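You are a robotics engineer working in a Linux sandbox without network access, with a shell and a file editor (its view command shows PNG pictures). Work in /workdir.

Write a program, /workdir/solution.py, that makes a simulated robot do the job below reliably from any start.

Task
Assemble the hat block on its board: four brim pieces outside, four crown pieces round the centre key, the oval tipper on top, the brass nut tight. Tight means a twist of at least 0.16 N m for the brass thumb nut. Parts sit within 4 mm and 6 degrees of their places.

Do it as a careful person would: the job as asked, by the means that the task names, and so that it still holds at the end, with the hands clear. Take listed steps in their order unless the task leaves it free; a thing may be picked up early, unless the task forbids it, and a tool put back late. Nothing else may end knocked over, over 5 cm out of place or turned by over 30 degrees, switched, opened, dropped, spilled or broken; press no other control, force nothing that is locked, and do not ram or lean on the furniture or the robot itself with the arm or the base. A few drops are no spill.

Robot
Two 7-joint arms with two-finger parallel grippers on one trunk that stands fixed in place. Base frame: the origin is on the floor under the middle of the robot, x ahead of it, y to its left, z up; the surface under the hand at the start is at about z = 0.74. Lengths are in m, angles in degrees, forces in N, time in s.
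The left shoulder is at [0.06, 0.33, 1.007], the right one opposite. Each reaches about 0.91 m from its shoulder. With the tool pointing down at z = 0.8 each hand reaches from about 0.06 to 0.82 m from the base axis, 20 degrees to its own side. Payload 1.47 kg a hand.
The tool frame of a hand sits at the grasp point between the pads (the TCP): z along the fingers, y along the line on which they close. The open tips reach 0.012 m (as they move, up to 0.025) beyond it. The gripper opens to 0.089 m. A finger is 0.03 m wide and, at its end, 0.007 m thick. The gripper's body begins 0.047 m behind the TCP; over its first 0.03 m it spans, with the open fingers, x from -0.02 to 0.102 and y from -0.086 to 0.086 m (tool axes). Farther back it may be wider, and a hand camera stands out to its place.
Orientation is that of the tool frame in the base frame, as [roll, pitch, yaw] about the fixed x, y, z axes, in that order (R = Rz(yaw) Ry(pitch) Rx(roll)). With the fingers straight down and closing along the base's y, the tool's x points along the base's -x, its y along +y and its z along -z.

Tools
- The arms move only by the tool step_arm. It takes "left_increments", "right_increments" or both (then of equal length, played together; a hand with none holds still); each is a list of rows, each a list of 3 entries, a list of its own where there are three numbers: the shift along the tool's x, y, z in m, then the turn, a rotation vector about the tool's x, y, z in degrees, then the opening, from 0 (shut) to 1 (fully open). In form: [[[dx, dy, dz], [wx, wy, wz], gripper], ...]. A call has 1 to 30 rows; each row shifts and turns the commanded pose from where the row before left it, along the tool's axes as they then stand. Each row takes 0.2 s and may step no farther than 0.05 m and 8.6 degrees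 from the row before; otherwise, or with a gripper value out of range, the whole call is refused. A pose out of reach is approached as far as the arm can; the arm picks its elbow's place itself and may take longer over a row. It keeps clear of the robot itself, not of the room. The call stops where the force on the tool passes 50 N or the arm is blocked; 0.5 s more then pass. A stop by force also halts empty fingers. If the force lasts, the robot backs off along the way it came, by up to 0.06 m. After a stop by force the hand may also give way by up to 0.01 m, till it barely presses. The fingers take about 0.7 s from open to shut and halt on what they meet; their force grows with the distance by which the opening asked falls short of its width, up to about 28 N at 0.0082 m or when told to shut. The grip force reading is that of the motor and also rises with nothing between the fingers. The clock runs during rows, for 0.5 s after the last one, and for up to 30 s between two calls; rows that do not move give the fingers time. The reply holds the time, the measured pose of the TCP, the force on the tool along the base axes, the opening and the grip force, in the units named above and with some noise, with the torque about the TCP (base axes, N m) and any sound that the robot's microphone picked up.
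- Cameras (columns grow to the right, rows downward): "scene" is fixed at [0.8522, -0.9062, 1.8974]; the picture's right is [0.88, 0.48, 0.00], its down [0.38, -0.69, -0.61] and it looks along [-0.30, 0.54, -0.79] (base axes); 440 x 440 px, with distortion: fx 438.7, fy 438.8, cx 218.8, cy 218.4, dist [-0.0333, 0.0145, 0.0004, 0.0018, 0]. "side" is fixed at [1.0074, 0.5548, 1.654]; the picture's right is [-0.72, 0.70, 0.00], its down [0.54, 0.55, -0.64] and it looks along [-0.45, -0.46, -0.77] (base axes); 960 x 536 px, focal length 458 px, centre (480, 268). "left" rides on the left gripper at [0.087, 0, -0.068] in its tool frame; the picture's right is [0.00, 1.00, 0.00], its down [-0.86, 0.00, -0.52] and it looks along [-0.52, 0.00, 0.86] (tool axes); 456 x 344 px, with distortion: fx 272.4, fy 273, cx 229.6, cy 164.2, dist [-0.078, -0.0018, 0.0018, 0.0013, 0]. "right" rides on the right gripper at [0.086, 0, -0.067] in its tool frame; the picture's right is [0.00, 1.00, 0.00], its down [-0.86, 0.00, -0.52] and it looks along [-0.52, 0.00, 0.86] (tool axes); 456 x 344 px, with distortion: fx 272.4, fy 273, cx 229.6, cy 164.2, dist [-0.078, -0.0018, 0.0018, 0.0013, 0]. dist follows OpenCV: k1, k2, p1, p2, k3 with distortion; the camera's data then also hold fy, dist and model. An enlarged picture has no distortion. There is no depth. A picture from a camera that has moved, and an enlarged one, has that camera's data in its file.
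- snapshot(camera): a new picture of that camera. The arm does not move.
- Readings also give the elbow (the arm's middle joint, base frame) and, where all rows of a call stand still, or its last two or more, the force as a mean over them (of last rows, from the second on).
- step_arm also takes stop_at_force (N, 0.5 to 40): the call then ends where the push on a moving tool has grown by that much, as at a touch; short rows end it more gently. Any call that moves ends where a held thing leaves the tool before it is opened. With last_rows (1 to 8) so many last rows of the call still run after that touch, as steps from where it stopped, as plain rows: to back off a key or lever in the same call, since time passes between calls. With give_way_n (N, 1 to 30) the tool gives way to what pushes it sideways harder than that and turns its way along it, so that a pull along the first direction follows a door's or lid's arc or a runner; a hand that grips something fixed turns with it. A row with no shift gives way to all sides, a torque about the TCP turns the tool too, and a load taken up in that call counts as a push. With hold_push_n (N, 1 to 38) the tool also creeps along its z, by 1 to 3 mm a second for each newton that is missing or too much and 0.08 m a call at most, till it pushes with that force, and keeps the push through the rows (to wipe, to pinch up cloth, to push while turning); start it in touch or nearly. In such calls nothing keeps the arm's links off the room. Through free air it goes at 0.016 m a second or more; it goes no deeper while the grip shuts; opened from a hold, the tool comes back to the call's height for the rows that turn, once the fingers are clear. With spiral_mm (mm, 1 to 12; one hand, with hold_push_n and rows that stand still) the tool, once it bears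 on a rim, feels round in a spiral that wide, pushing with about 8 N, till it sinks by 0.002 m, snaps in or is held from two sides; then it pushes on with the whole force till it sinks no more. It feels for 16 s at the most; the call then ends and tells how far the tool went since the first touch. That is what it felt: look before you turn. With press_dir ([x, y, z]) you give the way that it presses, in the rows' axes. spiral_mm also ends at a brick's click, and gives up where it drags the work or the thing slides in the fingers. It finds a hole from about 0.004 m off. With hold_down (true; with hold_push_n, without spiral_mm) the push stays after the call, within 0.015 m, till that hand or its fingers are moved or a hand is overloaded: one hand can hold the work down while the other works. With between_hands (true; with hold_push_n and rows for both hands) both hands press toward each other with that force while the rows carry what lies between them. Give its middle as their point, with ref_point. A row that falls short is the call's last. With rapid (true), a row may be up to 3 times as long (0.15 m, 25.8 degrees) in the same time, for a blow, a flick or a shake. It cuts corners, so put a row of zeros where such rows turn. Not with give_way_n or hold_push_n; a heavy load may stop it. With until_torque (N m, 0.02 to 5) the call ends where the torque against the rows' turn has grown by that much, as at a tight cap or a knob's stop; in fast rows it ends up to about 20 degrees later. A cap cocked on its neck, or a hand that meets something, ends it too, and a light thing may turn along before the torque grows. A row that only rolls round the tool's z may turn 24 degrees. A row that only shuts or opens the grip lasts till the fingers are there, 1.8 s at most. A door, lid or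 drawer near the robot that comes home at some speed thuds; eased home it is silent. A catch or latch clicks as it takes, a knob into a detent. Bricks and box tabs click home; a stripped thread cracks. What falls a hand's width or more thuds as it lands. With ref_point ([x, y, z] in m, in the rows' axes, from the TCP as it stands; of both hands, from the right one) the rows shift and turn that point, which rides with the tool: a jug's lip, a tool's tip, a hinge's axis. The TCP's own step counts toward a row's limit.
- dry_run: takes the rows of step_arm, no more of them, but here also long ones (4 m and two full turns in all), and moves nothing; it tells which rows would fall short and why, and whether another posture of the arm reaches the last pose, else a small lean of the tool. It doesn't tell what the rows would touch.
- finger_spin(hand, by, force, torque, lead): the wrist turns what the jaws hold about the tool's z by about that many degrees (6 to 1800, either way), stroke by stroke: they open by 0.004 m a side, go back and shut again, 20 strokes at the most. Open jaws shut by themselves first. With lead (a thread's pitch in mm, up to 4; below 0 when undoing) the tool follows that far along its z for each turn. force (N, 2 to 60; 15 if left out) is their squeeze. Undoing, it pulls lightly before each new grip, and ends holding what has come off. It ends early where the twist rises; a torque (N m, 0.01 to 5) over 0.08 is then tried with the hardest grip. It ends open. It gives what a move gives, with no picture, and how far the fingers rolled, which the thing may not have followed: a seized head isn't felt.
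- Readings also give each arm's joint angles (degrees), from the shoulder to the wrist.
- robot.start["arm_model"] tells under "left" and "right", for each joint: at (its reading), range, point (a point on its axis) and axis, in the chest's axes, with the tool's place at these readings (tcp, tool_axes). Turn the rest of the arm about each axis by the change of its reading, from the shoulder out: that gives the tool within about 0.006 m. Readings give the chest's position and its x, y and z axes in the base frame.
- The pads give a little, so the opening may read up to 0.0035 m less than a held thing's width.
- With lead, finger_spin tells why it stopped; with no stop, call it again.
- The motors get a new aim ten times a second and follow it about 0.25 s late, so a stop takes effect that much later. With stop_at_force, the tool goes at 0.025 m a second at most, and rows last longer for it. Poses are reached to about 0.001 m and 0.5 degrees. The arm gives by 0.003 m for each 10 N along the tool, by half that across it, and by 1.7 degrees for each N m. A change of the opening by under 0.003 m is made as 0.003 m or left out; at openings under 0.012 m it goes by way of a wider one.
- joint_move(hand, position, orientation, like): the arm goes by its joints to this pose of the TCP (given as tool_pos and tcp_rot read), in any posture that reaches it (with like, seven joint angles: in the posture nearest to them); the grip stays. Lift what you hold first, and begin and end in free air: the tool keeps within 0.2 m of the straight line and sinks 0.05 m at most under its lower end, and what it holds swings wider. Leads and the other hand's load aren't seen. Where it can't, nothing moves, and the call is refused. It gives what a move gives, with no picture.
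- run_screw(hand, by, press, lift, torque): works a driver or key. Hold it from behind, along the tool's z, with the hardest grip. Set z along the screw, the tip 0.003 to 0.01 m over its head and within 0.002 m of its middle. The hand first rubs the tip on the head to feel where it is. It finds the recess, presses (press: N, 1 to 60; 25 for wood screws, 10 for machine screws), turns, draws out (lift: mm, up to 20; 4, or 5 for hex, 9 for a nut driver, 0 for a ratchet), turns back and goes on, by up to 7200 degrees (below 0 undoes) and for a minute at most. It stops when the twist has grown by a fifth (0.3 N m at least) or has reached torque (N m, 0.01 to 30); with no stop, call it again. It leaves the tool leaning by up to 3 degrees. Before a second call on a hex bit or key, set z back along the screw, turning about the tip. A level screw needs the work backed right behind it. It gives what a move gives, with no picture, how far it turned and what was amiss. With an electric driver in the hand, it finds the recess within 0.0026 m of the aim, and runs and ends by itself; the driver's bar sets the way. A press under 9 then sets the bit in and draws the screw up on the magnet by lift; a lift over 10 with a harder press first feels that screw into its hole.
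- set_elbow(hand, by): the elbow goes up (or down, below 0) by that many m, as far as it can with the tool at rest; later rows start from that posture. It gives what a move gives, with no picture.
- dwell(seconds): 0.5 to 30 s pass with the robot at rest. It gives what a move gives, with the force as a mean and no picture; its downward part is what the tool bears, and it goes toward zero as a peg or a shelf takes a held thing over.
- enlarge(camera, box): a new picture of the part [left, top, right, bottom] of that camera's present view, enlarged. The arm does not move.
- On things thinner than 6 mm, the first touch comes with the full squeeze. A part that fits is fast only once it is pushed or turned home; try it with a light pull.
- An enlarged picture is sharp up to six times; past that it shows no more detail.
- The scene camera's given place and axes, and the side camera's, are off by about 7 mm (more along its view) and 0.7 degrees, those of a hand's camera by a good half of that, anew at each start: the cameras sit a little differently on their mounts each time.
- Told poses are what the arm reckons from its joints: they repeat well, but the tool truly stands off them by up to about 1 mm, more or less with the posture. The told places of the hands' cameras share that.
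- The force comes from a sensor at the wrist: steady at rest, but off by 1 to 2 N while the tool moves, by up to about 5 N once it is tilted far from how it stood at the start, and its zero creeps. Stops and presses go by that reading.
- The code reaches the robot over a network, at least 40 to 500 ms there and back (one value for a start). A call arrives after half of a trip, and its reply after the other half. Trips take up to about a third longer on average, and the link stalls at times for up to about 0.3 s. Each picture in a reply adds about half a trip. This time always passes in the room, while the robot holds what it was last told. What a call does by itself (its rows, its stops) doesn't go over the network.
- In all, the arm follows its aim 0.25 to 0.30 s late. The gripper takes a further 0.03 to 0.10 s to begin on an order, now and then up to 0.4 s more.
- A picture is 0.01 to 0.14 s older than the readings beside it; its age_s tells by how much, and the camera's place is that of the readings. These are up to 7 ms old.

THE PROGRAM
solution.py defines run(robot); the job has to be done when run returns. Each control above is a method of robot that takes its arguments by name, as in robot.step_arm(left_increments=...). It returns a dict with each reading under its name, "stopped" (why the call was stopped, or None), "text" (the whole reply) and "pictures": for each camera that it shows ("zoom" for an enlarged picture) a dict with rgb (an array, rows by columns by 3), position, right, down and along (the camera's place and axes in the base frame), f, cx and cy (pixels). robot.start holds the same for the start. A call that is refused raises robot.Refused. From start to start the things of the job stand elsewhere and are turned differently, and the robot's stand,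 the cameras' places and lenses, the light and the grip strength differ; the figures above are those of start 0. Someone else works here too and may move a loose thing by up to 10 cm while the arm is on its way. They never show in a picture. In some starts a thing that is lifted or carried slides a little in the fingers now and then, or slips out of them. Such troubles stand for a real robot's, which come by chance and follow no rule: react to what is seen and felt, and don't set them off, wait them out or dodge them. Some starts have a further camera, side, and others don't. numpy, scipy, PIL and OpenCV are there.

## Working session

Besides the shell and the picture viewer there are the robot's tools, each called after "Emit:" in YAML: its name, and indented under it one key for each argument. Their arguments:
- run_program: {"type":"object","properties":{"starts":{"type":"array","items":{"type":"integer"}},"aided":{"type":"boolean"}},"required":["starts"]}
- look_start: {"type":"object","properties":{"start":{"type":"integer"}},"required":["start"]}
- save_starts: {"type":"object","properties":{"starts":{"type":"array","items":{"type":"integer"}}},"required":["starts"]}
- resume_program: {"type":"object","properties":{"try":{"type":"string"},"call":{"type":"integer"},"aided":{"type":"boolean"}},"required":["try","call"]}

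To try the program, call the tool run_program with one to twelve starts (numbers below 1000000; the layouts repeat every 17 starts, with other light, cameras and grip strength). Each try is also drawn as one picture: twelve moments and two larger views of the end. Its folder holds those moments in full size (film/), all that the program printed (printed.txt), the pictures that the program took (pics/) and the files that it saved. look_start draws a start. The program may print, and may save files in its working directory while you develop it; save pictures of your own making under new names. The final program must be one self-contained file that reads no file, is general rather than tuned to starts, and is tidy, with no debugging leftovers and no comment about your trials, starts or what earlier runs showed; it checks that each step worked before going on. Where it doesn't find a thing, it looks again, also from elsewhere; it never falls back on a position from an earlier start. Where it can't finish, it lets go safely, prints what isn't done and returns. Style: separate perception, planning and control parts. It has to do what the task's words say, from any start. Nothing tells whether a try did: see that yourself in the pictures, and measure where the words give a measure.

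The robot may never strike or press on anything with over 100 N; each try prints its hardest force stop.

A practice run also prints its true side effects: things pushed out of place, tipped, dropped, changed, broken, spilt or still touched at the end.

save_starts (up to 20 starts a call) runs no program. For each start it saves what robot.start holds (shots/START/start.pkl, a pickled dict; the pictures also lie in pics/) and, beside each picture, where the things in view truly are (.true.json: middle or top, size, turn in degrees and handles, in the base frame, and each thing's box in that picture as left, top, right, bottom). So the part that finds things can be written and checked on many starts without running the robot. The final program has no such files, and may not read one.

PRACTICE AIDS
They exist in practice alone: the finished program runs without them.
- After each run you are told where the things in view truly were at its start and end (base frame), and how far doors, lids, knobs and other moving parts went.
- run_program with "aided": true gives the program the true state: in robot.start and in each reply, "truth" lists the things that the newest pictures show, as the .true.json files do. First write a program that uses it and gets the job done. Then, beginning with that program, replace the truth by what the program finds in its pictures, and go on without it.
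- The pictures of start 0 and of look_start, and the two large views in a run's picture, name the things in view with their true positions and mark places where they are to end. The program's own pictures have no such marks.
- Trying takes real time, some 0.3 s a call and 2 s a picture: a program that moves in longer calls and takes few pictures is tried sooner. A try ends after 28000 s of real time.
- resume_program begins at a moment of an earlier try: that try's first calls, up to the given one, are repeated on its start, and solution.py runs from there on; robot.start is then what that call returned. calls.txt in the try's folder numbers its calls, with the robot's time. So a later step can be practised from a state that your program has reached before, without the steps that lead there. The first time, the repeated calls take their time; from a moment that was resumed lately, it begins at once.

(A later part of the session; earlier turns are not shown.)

```bash
cd /workdir; wc -l src/*; cat src/0_head.py src/1_geometry.py
```

```text
    35 src/0_head.py
   377 src/1_geometry.py
   787 src/2_perception.py
   534 src/3_planning.py
   227 src/4_control.py
   394 src/5_job.py
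  2354 total
"""Assembles the hat block: brim pieces, crown pieces, centre key, tipper and thumb nut.

The file has five parts: geometry (models of the things and of the gripper), perception
(finding and measuring them in pictures), planning (grips, paths and viewpoints), control
(moving the arms) and the job itself. Lengths are in metres and poses are 4x4 matrices.
"""
import copy
import itertools
from collections import Counter
from functools import cached_property, lru_cache, partial

import cv2
import numpy as np
from scipy.ndimage import gaussian_filter1d, uniform_filter
from scipy.spatial import ConvexHull
from scipy.spatial.transform import Rotation

MM = 0.001
DEG = np.pi / 180
UP = np.array([0.0, 0.0, 1.0])
HANDS = ("left", "right")
TABLE_Z = 0.74


class Trouble(Exception):
    """A step did not work; the scene has to be looked at again before going on."""


class Touch(Trouble):
    """The hand or its load met something where the way ought to be free."""


class Impasse(Exception):
    """The job cannot be finished."""


# ======================================================================================
# Geometry
# ======================================================================================

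def unit(v):
    return v / np.maximum(np.linalg.norm(v, axis=-1, keepdims=True), 1e-12)


def wrap(angle):
    return (angle + np.pi) % (2 * np.pi) - np.pi


def make_pose(position=(0, 0, 0), turn=(0, 0, 0)):
    """The pose with this position and rotation vector."""
    pose = np.eye(4)
    pose[:3, :3] = cv2.Rodrigues(np.array(turn, float))[0]
    pose[:3, 3] = position
    return pose


def flat_pose(x, y, z, yaw):
    return make_pose((x, y, z), (0, 0, yaw))


def inverse(pose):
    result = np.eye(4)
    result[:3, :3] = pose[:3, :3].T
    result[:3, 3] = -pose[:3, :3].T @ pose[:3, 3]
    return result


def apply(pose, points):
    return np.asarray(points) @ pose[:3, :3].T + pose[:3, 3]


def shifted(pose, shift):
    return make_pose(shift) @ pose


def turned(pose, turn, pivot):
    """The pose turned by a rotation vector (base axes) about a point."""
    return make_pose(pivot, turn) @ make_pose(-np.asarray(pivot)) @ pose


def turn_between(start, end):
    """The rotation vector, in base axes, that turns one pose's axes into the other's."""
    return Rotation.from_matrix(end[:3, :3] @ start[:3, :3].T).as_rotvec()


def trued(pose):
    """The pose with its axes made square again, so that rounding errors do not build up."""
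    return make_pose(pose[:3, 3], turn_between(np.eye(4), pose))


def pose_gap(first, second):
    """The distance and the angle between two poses."""
    return (np.linalg.norm(first[:3, 3] - second[:3, 3]),
            np.linalg.norm(turn_between(first, second)))


def yaw_of(pose):
    return np.arctan2(pose[1, 0], pose[0, 0])


def lean_of(pose):
    return np.arccos(np.clip(pose[2, 2], -1, 1))


def slant_of(tool):
    return np.pi - lean_of(tool)


def squared(pose):
    """The pose turned the shortest way so that one of its axes is upright."""
    axes = np.r_[pose[:3, :3].T, -pose[:3, :3].T]
    nearest = axes[np.argmax(axes[:, 2])]
    return turned(pose, unit(np.cross(nearest, UP)) * np.arccos(min(nearest[2], 1)), pose[:3, 3])


def tool_pose(position, yaw, pitch=0.0, roll=0.0):
    """A downward tool with its camera side towards yaw; pitch swings the fingers that way."""
    return (make_pose(position, (0, 0, yaw)) @ make_pose(turn=(np.pi, 0, 0))
            @ make_pose(turn=(0, pitch, 0)) @ make_pose(turn=(roll, 0, 0)))


def split_turn(pose):
    """A downward tool's yaw, and the rotation vector (tool axes) that tilts it from upright."""
    axis = np.cross(-UP, pose[:3, 2])
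    tilt = make_pose(turn=unit(axis) * np.arctan2(np.linalg.norm(axis), -pose[2, 2]))
    upright = inverse(tilt) @ pose
    return yaw_of(upright), upright[:3, :3].T @ turn_between(np.eye(4), tilt)


def oval(a, b, count=72, span=None, power=2.0):
    """Points on a (super)ellipse, all round or over a span of its parameter."""
    t = np.linspace(*span, count) if span else np.arange(count) * 2 * np.pi / count
    c, s = np.cos(t), np.sin(t)
    return np.c_[a * np.sign(c) * abs(c) ** (2 / power), b * np.sign(s) * abs(s) ** (2 / power)]


def rectangle(a, b):
    return np.array([[a, b], [-a, b], [-a, -b], [a, -b]], float)


def level(outline, z):
    """An outline given in millimetres, as points in metres at that height."""
    return np.c_[outline, np.full(len(outline), z)] * MM


def loft(rings, below=-UP, above=UP):
    """The edges of a surface through closed rings: both ends and both neighbouring normals."""
    here = np.array(rings)
    ahead = np.roll(here, -1, axis=1)
    sides = unit(np.cross(ahead[1:] - here[:-1], here[1:] - ahead[:-1]))
    size = (1,) + here.shape[1:]
    faces = np.concatenate([np.broadcast_to(below, size), sides, np.broadcast_to(above, size)])
    round_edges = np.stack([here, ahead, faces[:-1], faces[1:]], axis=2)
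    up_edges = np.stack([here[:-1], here[1:], sides, np.roll(sides, 1, axis=1)], axis=2)
    return np.r_[round_edges.reshape(-1, 4, 3), up_edges.reshape(-1, 4, 3)]


def split_edges(edges, longest):
    counts = np.ceil(np.linalg.norm(edges[:, 1] - edges[:, 0], axis=1) / longest).astype(int)
    result = np.repeat(edges, counts, axis=0)
    step = (result[:, 1] - result[:, 0]) / np.repeat(counts, counts)[:, None]
    result[:, 0] += step * np.concatenate([np.arange(count) for count in counts])[:, None]
    result[:, 1] = result[:, 0] + step
    return result


class Solid:
    """A union of convex hulls, for clearances and lines of sight."""

    def __init__(self, clouds, spacing=4 * MM):
        hulls = [ConvexHull(np.reshape(cloud, (-1, 3))) for cloud in clouds]
        self.planes = [np.unique(hull.equations.round(6), axis=0) for hull in hulls]
        self.corners = [hull.points[hull.vertices] for hull in hulls]
        self.vertices = np.concatenate(self.corners)
        self.low, self.high = self.vertices.min(axis=0), self.vertices.max(axis=0)
        self.middle = (self.low + self.high) / 2
        self.radius = np.linalg.norm(self.vertices - self.middle, axis=1).max()
        self.skin = self._skin(hulls, spacing)

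    @staticmethod
    def _skin(hulls, spacing):
        points = [hull.points[hull.vertices] for hull in hulls]
        for triangle in (t for hull in hulls for t in hull.points[hull.simplices]):
            count = int(np.ptp(triangle, axis=0).max() / spacing * 1.5) + 1
            i, j = np.triu_indices(count + 1)
            points.append(np.c_[i, j - i, count - j] @ triangle / count)
        points = np.concatenate(points)
        return points[np.unique(np.round(points / spacing), axis=0, return_index=True)[1]]

    def distance(self, points):
        """How far the points are outside at least; negative inside."""
        return np.min([(points @ p[:, :3].T + p[:, 3]).max(axis=1) for p in self.planes], axis=0)

    def hides(self, points, eye, grow):
        """Which points the solid, grown by a margin, hides from the eye."""
        hidden = np.zeros(len(points), bool)
        rays = points - eye
        miss = np.linalg.norm(np.cross(unit(rays), self.middle - eye), axis=1)
        near = np.flatnonzero(miss < self.radius + max(grow, 0))
        for planes in self.planes if len(near) else ():
            speed = rays[near] @ planes[:, :3].T
            speed[speed == 0] = 1e-12
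            crossing = (grow - planes[:, :3] @ eye - planes[:, 3]) / speed
            enters = np.where(speed < 0, crossing, 0).max(axis=1)
            leaves = np.where(speed > 0, crossing, 1).min(axis=1)
            hidden[near] |= np.maximum(enters, 0) < np.minimum(leaves, 1)
        return hidden


class Shape(Solid):
    """A kind of thing. Its frame is at the middle of its underside, turned as on the board."""

    def __init__(self, name, colour, edges, clouds, seat=(0, 0, 0), period=360):
        super().__init__(clouds)
        self.name, self.colour = name, colour
        self.seat, self.period = np.array(seat) * MM, period * DEG
        self.edges = split_edges(edges, 6 * MM)
        start, end, first, second = self.edges.transpose(1, 0, 2)
        self.creased = (first * second).sum(axis=1) < np.cos(35 * DEG)
        self.convex = (np.cross(first, second) * (end - start)).sum(axis=1) < 1e-9

    def facets(self, count):
        """Points spread over the outside, with the normal at each."""
        points = np.random.default_rng(0).permutation(self.skin)
        normals = unit(np.stack([self.distance(points + step) - self.distance(points - step) for step in np.eye(3) * MM], 1))
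        outside = self.distance(points + 2 * MM * normals) > 1.5 * MM
        return points[outside][:count], normals[outside][:count]


FLOOR, LIP_TOP, SPINDLE_TOP = 20.3, 27.3, 154.0
THREAD_START, THREAD_LEAD = 7.7, 1.25
CROWN_PROFILE = ((0, 1.0), (25, 0.998), (50, 0.99), (70, 0.961), (84, 0.901), (94, 0.802), (100, 0.66))
BRIM_INNER, BRIM_WIDTH = np.array([102.6, 86.6]), 49.9


def board_shape():
    def lip(a, b, width):
        profile = ((width, FLOOR), (width, LIP_TOP - 1), (width - 1, LIP_TOP), (1, LIP_TOP),
                   (0, LIP_TOP - 1), (0, FLOOR))
        rings = [level(oval(a + out, b + out, 96), z) for out, z in profile]
        return loft(rings, below=UP)[:96 * len(rings)]

    def rod(*profile):
        return [level(oval(radius, radius, 24), z) for radius, z in profile]

    spindle = rod((4, FLOOR + 8), (4, SPINDLE_TOP - 1), (3, SPINDLE_TOP))
    edges = np.r_[lip(153.55, 137.55, 4.25)[96:], lip(98, 82, 3.55), loft(spindle)[24:]]
    plate = [level(oval(159, 143, 32), z) for z in (0, LIP_TOP)]
    return Shape("board", "dark", edges, [plate, spindle], period=180)


def brim_shape(name, span, seat):
    def rings(count):
        def band(inset, z):
            outer = oval(*(BRIM_INNER + BRIM_WIDTH - inset), count, span)
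            inner = oval(*(BRIM_INNER + inset), count, span)
            return level(np.r_[outer, inner[::-1]] - seat, z)
        return np.array([band(0, 0), band(0, 20), band(3, 23)])

    count = int((span[1] - span[0]) / (14 * DEG)) + 2
    coarse = rings(count)
    clouds = [coarse[:, [i, i + 1, -1 - i, -2 - i]] for i in range(count - 1)]
    return Shape(name, "red", loft(rings(25)), clouds, (*seat, FLOOR))


def crown_shape(name, outline, seat):
    def rings(count):
        return [level(outline(97 * s, 81 * s, count) - seat, z) for z, s in CROWN_PROFILE]
    return Shape(name, "wood", loft(rings(25)), [rings(11)], (*seat, FLOOR))


def long_crown_outline(a, b, count):
    end = np.arcsin(27.5 / b)
    return oval(a, b, count, (end, np.pi - end))


def short_crown_outline(a, b, count):
    end = np.arcsin(27.35 / b)
    return np.r_[oval(a, b, count // 2, (-end, end)), [[30.5, 27.35], [30.5, -27.35]]]


def key_shape():
    body = [level(rectangle(30, 27), z) for z in (0, 100)]
    tenon = [level(rectangle(14.8, 10.8), z) for z in (100, 117)]
    bore = loft([level(oval(4.6, 4.6, 24), z) for z in (117, 110)], below=UP)[:24]
    edges = np.r_[loft(body), loft(tenon, below=UP), bore]
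    return Shape("centre key", "wood", edges, [body, tenon], (0, 0, FLOOR), 180)


def tipper_shape():
    def rings(count):
        profile = ((0, 0), (0, 12.5), (1.8, 17.5), (5.8, 20.9))
        return [level(oval(62 - inset, 26 - inset, count, power=2.66), z) for inset, z in profile]
    slot = loft([level(rectangle(15.6, 11.6), z) for z in (20.9, 0)], below=UP)[:4]
    return Shape("tipper", "red", np.r_[loft(rings(72)), slot], [rings(20)], (0, 0, FLOOR + 100), 180)


def nut_shape():
    def rings(count):
        profile = ((18.9, 5.9), (18.9, 18), (16.2, 20.3))
        return [level(oval(radius, radius, count), z) for radius, z in profile]
    collar = level(oval(15, 15, 16), 0)
    return Shape("thumb nut", "brass", loft(rings(48)), [[collar, *rings(16)]], (0, 0, FLOOR + 121), 10)


def hat_shape():
    brim = [level(oval(132, 132, 20), z) for z in (0, 16)]
    crown = [level(oval(97, 97, 20), z) for z in (0, 106)]
    return Shape("hat", "purple", loft(brim), [brim, crown], period=10)


BOARD = board_shape()
LONG_BRIM = brim_shape("long brim piece", (34.02 * DEG, 145.98 * DEG), (0, 100))
SHORT_BRIM = brim_shape("short brim piece", (-33.48 * DEG, 33.48 * DEG), (120, 0))
SHORT_CROWN = crown_shape("short crown piece", short_crown_outline, (62, 0))
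LONG_CROWN = crown_shape("long crown piece", long_crown_outline, (0, 51))
KEY = key_shape()
TIPPER = tipper_shape()
NUT = nut_shape()
HAT = hat_shape()
PARTS = (LONG_BRIM, LONG_BRIM, SHORT_BRIM, SHORT_BRIM, SHORT_CROWN, SHORT_CROWN,
         LONG_CROWN, LONG_CROWN, KEY, TIPPER, NUT)
TALL = (SHORT_CROWN, LONG_CROWN, KEY)
FLAT_SIDED = (SHORT_CROWN, KEY)
ON_SPINDLE = (KEY, TIPPER, NUT)

FULL_GAP = 0.089
PAD_HALF_WIDTH = 0.015
CAMERA_IN_TOOL = np.array([0.087, 0.0, -0.068])
CAMERA_LEAN = 31.1 * DEG
CAMERA_SIGHT = np.array([-np.sin(CAMERA_LEAN), 0, np.cos(CAMERA_LEAN)])


def tip_reach(gap):
    """How far the fingertips stand beyond the TCP; they swing forward as they shut."""
    return np.sqrt(0.055 ** 2 - (gap / 2 - 0.009) ** 2) - 0.03004


def gripper_solid(gap):
    return _gripper_solid(round(gap / (2 * MM)) * 2)


@lru_cache(maxsize=None)
def _gripper_solid(gap):
    def slab(*points):
        return np.array([(s * x, y, z) for x, y, z in points for s in (1, -1)]) * MM

    pad, tip = gap / 2, tip_reach(gap * MM) / MM
    bend = (73 + 0.38 * (gap - 55), -53 - 0.2 * (gap - 55))
    pivot = [(7, pad + 31, tip - 56), (7, pad + 22, tip - 66)]
    finger = slab((15.3, pad, tip), (15.3, pad + 7.5, tip), (9.5, pad + 13.5, tip - 9),
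                  (15.3, pad, tip - 39), (15.3, pad + 7.5, tip - 39), *pivot)
    inner_link = slab((14.5, pad + 5, tip - 40), (14.5, pad + 16.5, tip - 42), (14.5, 18, -60), (14.5, 32, -60))
    outer_link = slab(*pivot, (7, *bend), (7, 50, -80))
    palm = np.r_[level(oval(19, 47, 16, power=4), -47), level(oval(22, 52.5, 16, power=4), -56),
                 level(oval(37, 50, 16, power=3), -150)]
    wrist = [level(oval(48, 56, 12), z) for z in (-150, -260)]
    box = [level(rectangle(13, 16) - (42, 0), z) for z in (-79, -122)]
    camera = np.r_[level(rectangle(6, 14) + (96, 0), -62), level(rectangle(19, 14) + (91, 0), -75),
                   level(rectangle(19, 14) + (91, 0), -102)]
    stalk = slab((8, 84, -86), (8, 90, -98), (8, 30, -116), (8, 30, -132))[:, [1, 0, 2]]
    jaws = [part * (1, side, 1) for part in (finger, inner_link, outer_link) for side in (1, -1)]
    solid = Solid(jaws + [palm, wrist, box, camera, stalk], spacing=3 * MM)
    solid.skin = solid.skin[solid.skin[:, 2] > -0.125]
    solid.tips = solid.vertices[solid.vertices[:, 2] > (tip - 1) * MM]
    solid.in_view = solid.corners[:len(jaws) + 1]
    return solid


class Thing:
    """A thing in the scene, at its last measured pose."""

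    def __init__(self, shape, pose):
        self.shape, self.pose = shape, pose

    @property
    def middle(self):
        return apply(self.pose, self.shape.middle)

    @property
    def corners(self):
        return apply(self.pose, self.shape.vertices)

    @property
    def skin(self):
        return apply(self.pose, self.shape.skin)

    @property
    def raised(self):
        """How far its lowest point is above the table."""
        return self.corners[:, 2].min() - TABLE_Z

    @property
    def standing(self):
        return lean_of(self.pose) < 4 * DEG and self.middle[2] < TABLE_Z + self.shape.middle[2] + 4 * MM

    def offset_from(self, pose):
        """How far the thing's middle is from where that pose would have it, and how far it is turned."""
        turns = np.arange(0, 2 * np.pi - 0.01, self.shape.period)
        angle = min(pose_gap(self.pose, pose @ flat_pose(0, 0, 0, turn))[1] for turn in turns)
        return np.linalg.norm(self.middle - apply(pose, self.shape.middle)), angle

    def distance(self, points, limit=0.03):
        """The least distance of any of the points from the thing, up to a limit."""
        local = apply(inverse(self.pose), points)
        near = ((local > self.shape.low - limit) & (local < self.shape.high + limit)).all(axis=1)
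        return min(limit, self.shape.distance(local[near]).min()) if near.any() else limit

    def hides(self, points, eye, grow):
        to_local = inverse(self.pose)
        return self.shape.hides(apply(to_local, points), apply(to_local, eye), grow)
```

```bash
cd /workdir; cat src/3_planning.py
```

```text
# ======================================================================================
# Planning
# ======================================================================================

SHOULDERS = {"left": np.array([0.06, 0.33, 1.007]), "right": np.array([0.06, -0.33, 1.007])}
SIDES = {"left": 1, "right": -1}
UPPER_ARM, FOREARM, WRIST_OFFSET, TOOL_LENGTH = 0.2977, 0.3512, 0.076, 0.247
ARM_FOLDED = 0.135
TWIST_LIMIT = 150 * DEG
STEEPEST = 46 * DEG
TRAVEL_Z = TABLE_Z + 0.18


def heading_of(hand, point):
    x, y = point[:2] - SHOULDERS[hand][:2]
    return np.arctan2(y, x)


def wrist_span(hand, pose):
    """The vector from the shoulder to the wrist, and how far the last joint is twisted."""
    axis = pose[:3, 2]
    flange = pose[:3, 3] - TOOL_LENGTH * axis - SHOULDERS[hand]
    out = flange - 0.15 * UP
    out = unit(out - (out @ axis) * axis)
    twist = np.arctan2(np.cross(pose[:3, 0], out) @ axis, out @ pose[:3, 0])
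    return flange - WRIST_OFFSET * out, twist


def reach_to_spare(hand, pose):
    """How far a tool pose lies within the arm's reach; negative where it is out of it."""
    span, twist = wrist_span(hand, pose)
    if abs(twist) > TWIST_LIMIT:
        return -1.0
    length = np.linalg.norm(span)
    return min(UPPER_ARM + FOREARM - length, length - ARM_FOLDED, np.linalg.norm(span[:2]) - ARM_FOLDED + 0.025)


def pulled_in(hand, pose, spare=0.012):
    """The pose, moved level towards or away from the shoulder as far as it takes to be in reach."""
    for _ in range(4):
        span = wrist_span(hand, pose)[0]
        longest = np.sqrt(max((UPPER_ARM + FOREARM - spare) ** 2 - span[2] ** 2, 0.04))
        shortest = np.sqrt(max((ARM_FOLDED + 0.005) ** 2 - span[2] ** 2, (ARM_FOLDED - 0.02) ** 2))
        length = np.linalg.norm(span[:2])
        pose = shifted(pose, unit(span * (1, 1, 0)) * (np.clip(length, shortest, longest) - length))
    return pose


def posture(hand, pose):
    """Rough joint angles, in degrees, that reach a tool pose with the elbow up."""
    span, twist = wrist_span(hand, pose)
    length = np.clip(np.linalg.norm(span), 0.14, UPPER_ARM + FOREARM - 0.001)
    elbow = np.arccos((UPPER_ARM ** 2 + FOREARM ** 2 - length ** 2) / (2 * UPPER_ARM * FOREARM))
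    lift = np.arccos((UPPER_ARM ** 2 + length ** 2 - FOREARM ** 2) / (2 * UPPER_ARM * length))
    shoulder = np.arctan2(np.hypot(*span[:2]), span[2]) - lift - 10.2 * DEG
    bend = 202.9 * DEG - elbow
    lean = np.arctan2(pose[:2, 2] @ unit(span[:2]), -pose[2, 2])
    heading = np.arctan2(span[1], span[0])
    side = SIDES[hand]
    return np.array([-side * heading, shoulder, 0, bend, 0, np.pi - shoulder - bend - lean, side * twist]) / DEG


def swing(hand, start, end, shares):
    """Poses on the way from start to end, round the shoulder and never through the last joint's stop."""
    def polar(pose):
        yaw, tilt = split_turn(pose)
        heading = heading_of(hand, pose[:3, 3])
        radius = np.linalg.norm(pose[:2, 3] - SHOULDERS[hand][:2])
        return np.r_[radius, heading, pose[2, 3], wrap(yaw - heading), tilt]

    first, last = polar(start), polar(end)
    poses = []
    for radius, heading, z, twist, *tilt in first + np.outer(shares, last - first):
        x, y = SHOULDERS[hand][:2] + radius * np.array([np.cos(heading), np.sin(heading)])
        poses.append(tool_pose((x, y, z), heading + twist) @ make_pose(turn=tilt))
    return poses


def rise(hand, pose, load=None):
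    """The corners of the way up to where the gripper, and a load given in its frame, pass over everything.

    It leads straight up as far as the arm reaches, and from there at a slant.
    """
    points = gripper_solid(0).vertices if load is None else np.r_[gripper_solid(0).vertices, load.corners]
    height = TRAVEL_Z - apply(pose, points)[:, 2].min()
    if height < 2 * MM:
        return []
    top = pulled_in(hand, shifted(pose, height * UP), 0.005 + 0.05 * height)
    if np.linalg.norm((top - pose)[:2, 3]) < MM:
        return [top]
    steps = (shifted(pose, step * UP) for step in np.arange(5 * MM, height, 5 * MM))
    return [[pose, *itertools.takewhile(lambda step: reach_to_spare(hand, step) > 6 * MM, steps)][-1], top]


def along(corners, stride):
    """Poses at short intervals on the straight ways between poses that are turned alike."""
    yield corners[0]
    for start, end in zip(corners, corners[1:]):
        count = int(pose_gap(start, end)[0] / stride) + 1
        yield from (start + (end - start) * step / count for step in range(1, count + 1))


def parking(hand):
    return tool_pose((0.27, 0.58 * SIDES[hand], 1.1), 50 * DEG * SIDES[hand])


def viewpoint(hand, target, distance, twist, pitch=CAMERA_LEAN):
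    """A tool pose from which the hand's camera looks at a point; at full pitch it looks straight down."""
    pose = tool_pose((0, 0, 0), heading_of(hand, np.asarray(target)) + twist, pitch)
    sight = apply(pose, CAMERA_SIGHT)
    return pulled_in(hand, shifted(pose, target - distance * sight - apply(pose, CAMERA_IN_TOOL)), 0.03)


def survey_views(hand, round_number=0):
    """Viewpoints that cover a hand's half of the table; each round has other ones."""
    side = SIDES[hand]
    stations = ((0.34, 0.47, 0.48, 65, 31), (0.62, 0.50, 0.48, -30, 31), (0.70, 0.25, 0.46, 25, 31),
                (0.48, 0.33, 0.38, 0, 31), (0.40, 0.10, 0.46, -70, 31), (0.44, 0.22, 0.42, -135, 5),
                (0.50, 0.28, 0.42, 125, 5))
    jitter = np.random.default_rng(round_number).uniform(-1, 1, (len(stations), 3)) * (round_number > 0)
    return [viewpoint(hand, (x + 0.08 * dx, side * (y + 0.1 * dy), TABLE_Z), distance,
                      side * np.clip(twist + 30 * turn, -135, 135) * DEG, pitch * DEG)
            for (x, y, distance, twist, pitch), (dx, dy, turn) in zip(stations, jitter)]


def views_around(hand, point, laden):
    """Viewpoints round a point of the table; with a level tool for a hand that holds something."""
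    stations = ((-50, 0), (0, 0), (50, 0)) if laden else ((-115, -3), (-35, -3), (0, 31), (45, -3), (115, -3))
    return [viewpoint(hand, (point[0], point[1], TABLE_Z + 0.02), 0.42, twist * DEG, pitch * DEG)
            for twist, pitch in stations]


def overview(hand, scene):
    """A viewpoint over the board that shows all of it."""
    target = scene.board.pose[:3, 3] + 0.025 * UP
    views = [viewpoint(hand, target, 0.36, twist * DEG, pitch * DEG) for pitch in (31, 22, 12) for twist in (0, 90, -90)]
    misses = [np.linalg.norm(np.cross(apply(inverse(view), target) - CAMERA_IN_TOOL, CAMERA_SIGHT)) for view in views]
    return views[np.argmin(np.maximum(misses, 0.02))]


def nearest_hand(point):
    return min(HANDS, key=lambda hand: np.linalg.norm(point[:2] - SHOULDERS[hand][:2]))


class Grip:
    """A way to hold a part: the tool's pose and the pinched faces' normal in the part's frame, and the width there."""

    def __init__(self, pose, width, cost=0.0, normal=None):
        self.pose, self.width, self.cost = pose, width, cost
        self.normal = pose[:3, 1] if normal is None else np.array(normal)

    def way_out(self, thing):
        """The shift, upwards along the pinched faces, that takes the fingertips clear of the part."""
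        normal = thing.pose[:3, :3] @ self.normal
        way = unit(UP - normal[2] * normal)
        tips = apply(thing.pose @ self.pose, gripper_solid(self.width).tips)
        return way * np.clip((thing.corners @ way).max() - (tips @ way).min() + 4 * MM, 0.04, 0.07)


def grip_sites(shape):
    """Where an upright part can be pinched: middle, closing direction, width, heights of tips and wall, cost."""
    if shape in (LONG_BRIM, SHORT_BRIM):
        a, b = (BRIM_INNER + BRIM_WIDTH / 2 - 0.5) * MM
        for off in (0, 8, -8, 16, -16, 22, -22):
            t = (off + (90 if shape is LONG_BRIM else 0)) * DEG
            middle = np.array([a * np.cos(t), b * np.sin(t)]) - shape.seat[:2]
            yield middle, np.arctan2(a * np.sin(t), b * np.cos(t)), 51 * MM, 9.7 * MM, 20 * MM, abs(off) / 16
    elif shape is SHORT_CROWN:
        yield (-4 * MM, 0), np.pi / 2, 54.7 * MM, 60 * MM, 95 * MM, 0
    elif shape is LONG_CROWN:
        for x in (0, 13.8, -13.8):
            yield (x * MM, 2.9 * MM), np.pi / 2, 52.8 * MM, 45.5 * MM, 100 * MM, abs(x) / 40
    elif shape is KEY:
        yield (0, 0), np.pi / 2, 21.6 * MM, 102.8 * MM, 117 * MM, 0
        yield (0, 0), 0, 29.6 * MM, 102.8 * MM, 117 * MM, 0.2
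    elif shape is TIPPER:
        yield (0, 0), np.pi / 2, 52 * MM, 3 * MM, 13 * MM, 0
    else:
        for closing in np.arange(0, np.pi, np.pi / 8):
            yield (0, 0), closing, 38.2 * MM, 4 * MM, 17.5 * MM, 0


def pinch(middle, closing, width, tips, wall, pitch, roll=0.0):
    """The tool pose whose pads reach down to the given height and bear on the wall about its middle."""
    pose = tool_pose((0, 0, 0), closing - np.pi / 2, pitch, roll)
    x, z = np.meshgrid(np.linspace(-PAD_HALF_WIDTH, PAD_HALF_WIDTH, 31), tip_reach(width) - np.arange(38) * MM)
    pad = apply(pose, np.c_[x.ravel(), np.zeros(x.size), z.ravel()])
    lift = tips + abs(np.sin(roll)) * (width / 2 + 8 * MM) - pad[:, 2].min()
    bearing = pad[pad[:, 2] <= pad[:, 2].min() + wall - tips].mean(axis=0)
    return shifted(pose, (middle[0] - bearing[0], middle[1] - bearing[1], lift))


def palm_clear(shape, pose, margin):
    skin = gripper_solid(0.05).skin
    return shape.distance(apply(pose, skin[skin[:, 2] < -0.045][::3])).min() > margin


@lru_cache(maxsize=None)
def grips_for(shape, fetching):
    """Grips on a part from its top. For fetching it, the tool may also lean sideways."""
    grips = []
    for middle, closing, width, tips, wall, cost in grip_sites(shape):
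        pitches = (0,) if shape is NUT and not fetching else (0, 8, -8, 15, -15, 22, 30, 38)
        rolls = (0, 7, -7, 13, -13) if fetching else (0,)
        for flip, pitch, roll in itertools.product((0, np.pi), pitches, rolls):
            low = min(tips, 4 * MM) if roll and tips < 0.02 else tips
            pose = pinch(middle, closing + flip, width, low, wall, pitch * DEG, roll * DEG)
            if palm_clear(shape, pose, 2 * MM):
                grips.append(Grip(pose, width, cost + abs(pitch) / 20 + (pitch / 30) ** 2 + abs(roll) / 3,
                                  (np.cos(closing), np.sin(closing), 0)))
    return grips


@lru_cache(maxsize=None)
def grips_all_round(shape):
    """Grips on a tall part from all sides, for when it has fallen over."""
    lines = {KEY: [((0, 0, z), closing, width) for z in (50, 30, 70) for closing, width in ((0, 60), (90, 54))],
             SHORT_CROWN: [((0, 0, 45), 90, 54.7), ((0, 0, 25), 90, 54.7), ((1.7, 0, 35), 0, 66.3)],
             LONG_CROWN: [((x, 2.9, 40), 90, 52.8) for x in (0, 14, -14)]}
    grips = []
    for (middle, closing, width), flip, pitch in itertools.product(lines.get(shape, ()), (0, 180), range(0, 360, 15)):
        for back in (0, 10, 20, 28):
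            pose = tool_pose(np.array(middle) * MM, (closing + flip - 90) * DEG, pitch * DEG) @ make_pose(-back * MM * UP)
            if palm_clear(shape, pose, 8 * MM):
                grips.append(Grip(pose, width * MM, back / 15 + abs(middle[2] - 45) / 25))
    return grips


def clear_of(obstacles, points, margin):
    return points[:, 2].min() > TABLE_Z + 1.5 * MM and all(thing.distance(points) >= margin for thing in obstacles)


def nearby(obstacles, pose):
    return [thing for thing in obstacles if np.linalg.norm((thing.middle - pose[:3, 3])[:2]) < thing.shape.radius + 0.25]


def passable(hand, tool, gap, obstacles, load, margin, way_out):
    """Whether the gripper can stand at a pose and leave it, at first by this shift, with its load if it has one."""
    corners = [tool, shifted(tool, way_out)]
    if min(reach_to_spare(hand, pose) for pose in corners) < 6 * MM:
        return False
    near, corners = nearby(obstacles, tool), corners + rise(hand, corners[1], load)
    if not all(clear_of(near, apply(pose, gripper_solid(gap).skin), margin) for pose in along(corners, 0.02)):
        return False
    slant = corners[-2:] if load and len(corners) == 4 else []
    return not slant or all(thing.distance(apply(pose, load.skin)) > 2.5 * MM or pose_gap(pose, slant[0])[0] < 4 * MM
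                            for pose in along(slant, 5 * MM) for thing in near)


def opening_for(hand, thing, grip, obstacles, cramped):
    """The opening with which the fingers can come down on a part, or None if there is no way."""
    tool, load = thing.pose @ grip.pose, Thing(thing.shape, inverse(grip.pose))
    others = [other for other in obstacles if other is not thing]
    for spare, margin in ((11, 3), (6, 3), (4, 2), (2.5, 0.7))[:4 if cramped else 2]:
        gap = min(grip.width + 2 * spare * MM, FULL_GAP)
        if passable(hand, tool, gap, others, load, margin * MM, grip.way_out(thing)):
            return gap
    return None


def hover_height(shape):
    """How far above its seat a part is clear of all that it has to fit into."""
    return {KEY: SPINDLE_TOP - FLOOR + 6, TIPPER: 40, NUT: 22}.get(shape, 29) * MM


def way_in(shape, seat):
    """Poses that lead a part from its hovering place into its seat.

    Pieces that go between two others come down further out and close in from the side, which eases
    those into place. Crown pieces end against the lip, which leaves the most room for the key; the long
    ones lean outwards on their outer foot so that the gripper's body passes the spindle.
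    """
    hover = hover_height(shape) / MM
    way = {LONG_CROWN: ((2.8, hover), (2.8, 11), (-0.3, 10), (0, 9), (0, 3), (0.5, 2), (0.5, 0)),
           SHORT_BRIM: ((8, hover), (8, 11), (-0.3, 10), (0, 9), (0, 0)),
           NUT: ((0, hover), (0, 15), (0, THREAD_START)),
           SHORT_CROWN: ((-0.4, hover), (-0.4, 12), (-0.4, 3), (0.9, 2), (0.9, 0)),
           KEY: ((0, hover), (0, hover - 14), (0, 106), (0, 92), (0, 50), (0, 8), (0, 0))
           }.get(shape, ((0, hover), (0, 11), (0, 0)))
    lean = turned(np.eye(4), (-3 * DEG * (shape is LONG_CROWN), 0, 0), (0, shape.high[1], 0))
    outward = unit(shape.seat * (1, 1, 0))
    return [seat @ make_pose((out * outward + height * UP) * MM) @ lean for out, height in way]


RELEASE_SPARE = 2.5 * MM


def can_seat(hand, shape, grip, seat, scene, margin=0.7 * MM):
    """Whether a part that is held with this grip can be put on that seat; the nut also has to be spun there."""
    load = Thing(shape, inverse(grip.pose))
    tool = way_in(shape, seat)[-1] @ grip.pose
    if shape is NUT and (abs(wrist_span(hand, tool)[1]) > 60 * DEG or np.linalg.norm(load.middle[:2]) > 3 * MM
                         or slant_of(grip.pose) > 4 * DEG):
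        return False
    return passable(hand, tool, grip.width + 2 * RELEASE_SPARE, scene.things, load, margin, hover_height(shape) * UP)


def strain(hand, pose):
    """A cost for working near the end of the arm's reach or of its last joint's range, or across the chest."""
    twist, inward = abs(wrist_span(hand, pose)[1]), -SIDES[hand] * heading_of(hand, pose[:3, 3])
    return (max(0, 1 - reach_to_spare(hand, pose) / 0.03) + 0.3 * (twist / TWIST_LIMIT) ** 4
            + max(0, inward - 58 * DEG) / (4 * DEG))


class Move:
    """A plan to take a part with a hand and bring it to a goal: its seat, or a place on the table."""

    def __init__(self, hand, thing, grip, opening, goal, seating):
        self.hand, self.thing, self.grip, self.opening = hand, thing, grip, opening
        self.goal, self.seating = goal, seating
        self.means = hand, grip


def takes(thing, fetching, failures):
    """Each hand and grip that reach a part, with a cost that grows with their past failures."""
    grips = grips_for(thing.shape, fetching) + (grips_all_round(thing.shape) if fetching and not thing.standing else [])
    for hand, grip in itertools.product(HANDS, grips):
        tool = thing.pose @ grip.pose
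        in_view = tool[2, :3] @ CAMERA_SIGHT < -0.45
        if failures[hand, grip] < 3 and in_view and slant_of(tool) < STEEPEST and reach_to_spare(hand, tool) > 0:
            cost = grip.cost + strain(hand, tool) + 0.3 * (hand != nearest_hand(thing.middle))
            yield cost + max(0, failures[hand, grip] - 1) + slant_of(tool) / (25 * DEG) * (not thing.standing), hand, grip


def plan_seating(scene, things, failures, cramped=False):
    """The best way to bring one of these parts straight to a seat, or None."""
    options = [(cost + strain(hand, seat @ grip.pose), hand, thing, grip, seat)
               for thing in things for seat in scene.free_seats(thing.shape)
               for cost, hand, grip in takes(thing, False, failures) if reach_to_spare(hand, seat @ grip.pose) > 0]
    for _, hand, thing, grip, seat in sorted(options, key=lambda option: option[0]):
        if can_seat(hand, thing.shape, grip, seat, scene.without(thing)):
            opening = opening_for(hand, thing, grip, scene.things, cramped)
            if opening:
                return Move(hand, thing, grip, opening, seat, True)
    return None


def within_haunts(scene, points, margin):
    """Which points lie by this margin inside the area where things have stood, and so surely on the table."""
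    area = ConvexHull(np.concatenate(scene.haunts)).equations
    return (points[:, :2] @ area[:, :2].T + area[:, 2]).max(axis=1) < -margin


def free_places(scene, size, near):
    """Points of the table with this much room round them, the nearest first."""
    spots = np.mgrid[0.25:0.8:0.03, -0.6:0.6:0.03].reshape(2, -1).T
    spots = spots[within_haunts(scene, spots, 0.6 * size)]
    for thing in scene.things:
        outline = ConvexHull(thing.corners[:, :2]).equations
        spots = spots[(spots @ outline[:, :2].T + outline[:, 2]).max(axis=1) > size + 0.015]
    return spots[np.argsort(np.linalg.norm(spots - near[:2], axis=1))]


def resting(shape, pose):
    """The pose moved so that the shape rests on the level of the table with its middle over the origin."""
    thing = Thing(shape, pose)
    return shifted(pose, -np.r_[thing.middle[:2], thing.raised])


def places_to_put(scene, hand, grip, stance):
    """Poses on the table, well within the hand's reach, at which it can put down a thing in its stance."""
    rest, load = resting(stance.shape, stance.pose), Thing(stance.shape, inverse(grip.pose))
    size = np.linalg.norm(apply(rest, stance.shape.vertices)[:, :2], axis=1).max()
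    tool = rest @ grip.pose
    if slant_of(tool) > STEEPEST or not clear_of((), apply(tool, gripper_solid(grip.width + 0.014).skin), 0):
        return
    for spot in free_places(scene, size, (scene.board.middle + SHOULDERS[hand]) / 2)[:120:3]:
        for twist in (0, 45, -45, 90, -90, 130, -130):
            place = flat_pose(*spot, 0, heading_of(hand, spot) + twist * DEG - split_turn(tool)[0]) @ rest
            if passable(hand, place @ grip.pose, grip.width + 0.014, scene.things, load, 3 * MM, 0.03 * UP):
                yield place


def stances(thing):
    """The ways in which a part could be put down, the best first: upright, on the nearest side, or as it is."""
    poses = [np.eye(4)] if lean_of(thing.pose) < 20 * DEG else [np.eye(4), squared(thing.pose), thing.pose]
    return [Thing(thing.shape, pose) for pose in poses]


def handy_place(scene, hand, grip, stance, wanted=()):
    """A place for a part in the hand from which it can be dealt with, or else a wanted one can; or None."""
    for place in itertools.islice(places_to_put(scene, hand, grip, stance), 60):
        thing = Thing(stance.shape, place)
        after = scene.supposing(thing)
        if wanted:
            handy = any(itertools.islice(direct_moves(after, wanted, Counter(), True), 1 + len(wanted)))
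        else:
            handy = (plan_seating(after, [thing], Counter()) if thing.standing
                     else lean_of(place) > 120 * DEG or plan_tipping(after, thing, Counter(), False))
        if handy:
            return place
    return None


def plan_shift(scene, thing, failures, cramped, wanted=()):
    """A way to move a part to a handy place on the table, or None."""
    ranked = sorted(takes(thing, True, failures), key=lambda option: option[0])
    for stance in stances(thing):
        fitting = ((hand, grip) for _, hand, grip in ranked if slant_of(stance.pose @ grip.pose) < STEEPEST)
        options = ((hand, grip, opening_for(hand, thing, grip, scene.things, cramped)) for hand, grip in fitting)
        for hand, grip, opening in itertools.islice((option for option in options if option[2]), 4):
            place = handy_place(scene.without(thing), hand, grip, stance, wanted)
            if place is not None:
                return Move(hand, thing, grip, opening, place, False)
    return None


class Stroke:
    """A plan to move a part that cannot be gripped by bearing on it with the fingertips.

    Each leg is a push in newtons and the tool's poses; the first pose is where the tips touch the part.
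    """

    GAP = 0.02

    def __init__(self, hand, thing, legs, kind):
        self.hand, self.thing, self.legs = hand, thing, legs
        self.means = hand, kind


def plan_stroke(scene, thing, touch, way, lean, legs, kind, failures, margin):
    """The best way for the fingertips to stay on a spot of a part while they lead it along, or None.

    The tool leans the way it goes. Each leg is a push and the poses that the part goes through.
    """
    gripper, options = gripper_solid(Stroke.GAP), []
    others = nearby([other for other in scene.things if other is not thing], thing.pose)
    stages = [Thing(thing.shape, pose) for _, poses in legs for pose in poses]
    for hand, flip, slant in itertools.product(HANDS, (1, -1), (0, 10, 20, -10)):
        upright = tool_pose((0, 0, 0), np.arctan2(*(flip * way)[1::-1]))
        spots = apply(inverse(stages[0].pose), touch + apply(upright, gripper.tips) * (1, 1, 0))
        outward = unit((thing.middle - SHOULDERS[hand]) * (1, 1, 0))
        tool = turned(upright, np.cross(UP, lean * way - slant * DEG * outward), (0, 0, 0))
        tips = apply(tool, gripper.tips)
        tool_legs = [(push, [shifted(tool, max(apply(pose, spots) - tips, key=UP.dot)) for pose in poses])
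                     for push, poses in legs]
        cost = abs(slant) / 8 + 0.3 * (flip < 0) + strain(hand, tool_legs[0][1][0]) + failures[hand, kind]
        if sum(failures[either, kind] for either in HANDS) < 2 and (not lean or -tool[:3, 2] @ way > lean / 2):
            options.append((cost, hand, tool_legs))
    body = gripper.skin[gripper.skin[:, 2] < -0.04]
    for _, hand, tool_legs in sorted(options, key=lambda option: option[0]):
        path = [pose for _, poses in tool_legs for pose in poses]
        if (all(passable(hand, pose, Stroke.GAP, others, None, margin, 0.03 * UP) for pose in (path[0], path[-1]))
                and all(clear_of(others, apply(pose, gripper.skin), margin) and stage.distance(apply(pose, body)) > MM
                        for pose, stage in zip(path[::3], stages[::3]))):
            return Stroke(hand, thing, tool_legs, kind)
    return None


def laid_flat(thing):
    """The part as it would rest on the table on the side that is nearest to facing down."""
    return Thing(thing.shape, shifted(resting(thing.shape, squared(thing.pose)), thing.middle * (1, 1, 0)))


def plan_tipping(scene, thing, failures, cramped):
    """A way to stand a fallen part up: bear on the upper rim of its underside and draw that over the lower rim.

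    Once the part is well up the fingertips go more down than on, so that the lower rim slides in under it.
    """
    flat = laid_flat(thing)
    if abs(lean_of(flat.pose) - np.pi / 2) > DEG or (np.array(thing.offset_from(flat.pose)) > (7 * MM, 25 * DEG)).any():
        return None
    way, underside = -flat.pose[:3, 2], flat.skin[thing.shape.skin[:, 2] < 0.1 * MM]
    rim, pivot = (underside[abs(underside[:, 2] - end) < 1.5 * MM].mean(axis=0)
                  for end in (underside[:, 2].max(), underside[:, 2].min()))
    touch = rim - 8 * MM * way

    def tipped(degrees, slide=0.0):
        return shifted(turned(flat.pose, np.cross(UP, way) * degrees * DEG, pivot), -slide * way)

    def ahead(degrees):
        return apply(tipped(degrees) @ inverse(flat.pose), touch) @ way

    others = nearby([other for other in scene.things if other is not thing], thing.pose)
    sweeps = [Thing(thing.shape, tipped(degrees, 0.015 * degrees / 90)).skin + 3 * MM * UP for degrees in (35, 60, 90)]
    if not (clear_of(others, np.concatenate(sweeps), 0 if cramped else 4 * MM)
            and within_haunts(scene, sweeps[-1], -0.02).all()):
        return None
    pressed = [tipped(degrees, (ahead(degrees) - ahead(28)) / 2) for degrees in np.linspace(28, 73, 21)[1:]]
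    legs = [(8, [tipped(degrees) for degrees in np.linspace(0, 28, 13)]), (0, pressed),
            (0, [shifted(pressed[-1], way * step) for step in np.linspace(0, 0.027, 13)[1:]])]
    return plan_stroke(scene, thing, touch, way, 22 * DEG, legs, "tipping", failures, 0 if cramped else 3 * MM)


def plan_dragging(scene, thing, failures):
    """A way to drag a fallen part off what it lies on, or to where there is room to stand it up."""
    top = thing.skin[np.linalg.norm((thing.skin - thing.middle)[:, :2], axis=1) < 0.015]
    touch = np.r_[thing.middle[:2], top[:, 2].max()]
    rest = scene.without(thing)
    others = nearby(rest.things, thing.pose)
    for length, heading in itertools.product((0.04, 0.07, 0.1, 0.14, 0.18, 0.23), np.arange(0, 360, 30) * DEG):
        way = np.array([np.cos(heading), np.sin(heading), 0])
        after = Thing(thing.shape, shifted(laid_flat(thing).pose, length * way))
        room = [min((other.distance(thing.skin + way * step) for other in others), default=1)
                for step in np.arange(0, length, 0.01)]
        if (min(room) > min(room[0], 3 * MM) - 3 * MM and clear_of(rest.things, after.skin + 3 * MM * UP, 8 * MM)
                and within_haunts(scene, after.corners, -0.01).all()
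                and (after.standing or plan_tipping(rest.supposing(after), after, Counter(), False))):
            poses = [shifted(thing.pose, way * step) for step in np.arange(0, length + 5 * MM, 4 * MM)]
            legs = [(8, poses[start:start + 25]) for start in range(0, len(poses), 25)]
            stroke = plan_stroke(scene, thing, touch, way, 0, legs, "dragging", failures, 2 * MM)
            if stroke:
                return stroke
    return None


def direct_moves(scene, things, failures, cramped):
    """Moves that seat one of these parts or bring it nearer to that, the best first; None stands for each that fails."""
    due = [thing for thing in things if len(scene.mounted) >= PARTS.index(thing.shape)]
    yield plan_seating(scene, due, failures, cramped)
    for thing in things:
        yield plan_tipping(scene, thing, failures, cramped)
    for thing in things:
        yield plan_shift(scene, thing, failures, cramped)
        yield None if thing.standing else plan_dragging(scene, thing, failures)


def possible_moves(scene, shape, failures):
    """Moves towards mounting a part of this shape, the most direct first; None stands for each that fails.

    A loose part that lies on the board is dealt with first. Last comes clearing other parts out of the way.
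    """
    strays = [thing for thing in scene.loose if not thing.standing and scene.board.distance(thing.skin) < 0.025]
    things = strays or [thing for thing in scene.loose if thing.shape is shape]
    for cramped in (False, True):
        yield from direct_moves(scene, things, failures, cramped)
    for other in scene.loose:
        if other not in things and any(direct_moves(scene.without(other), things, failures, False)):
            yield plan_shift(scene, other, failures, True, wanted=things)
    last = max(scene.mounted, key=lambda thing: PARTS.index(thing.shape), default=None)
    if last and last.shape is not NUT and (strays or PARTS.index(last.shape) > PARTS.index(shape)):
        yield plan_shift(scene, last, failures, True)
```

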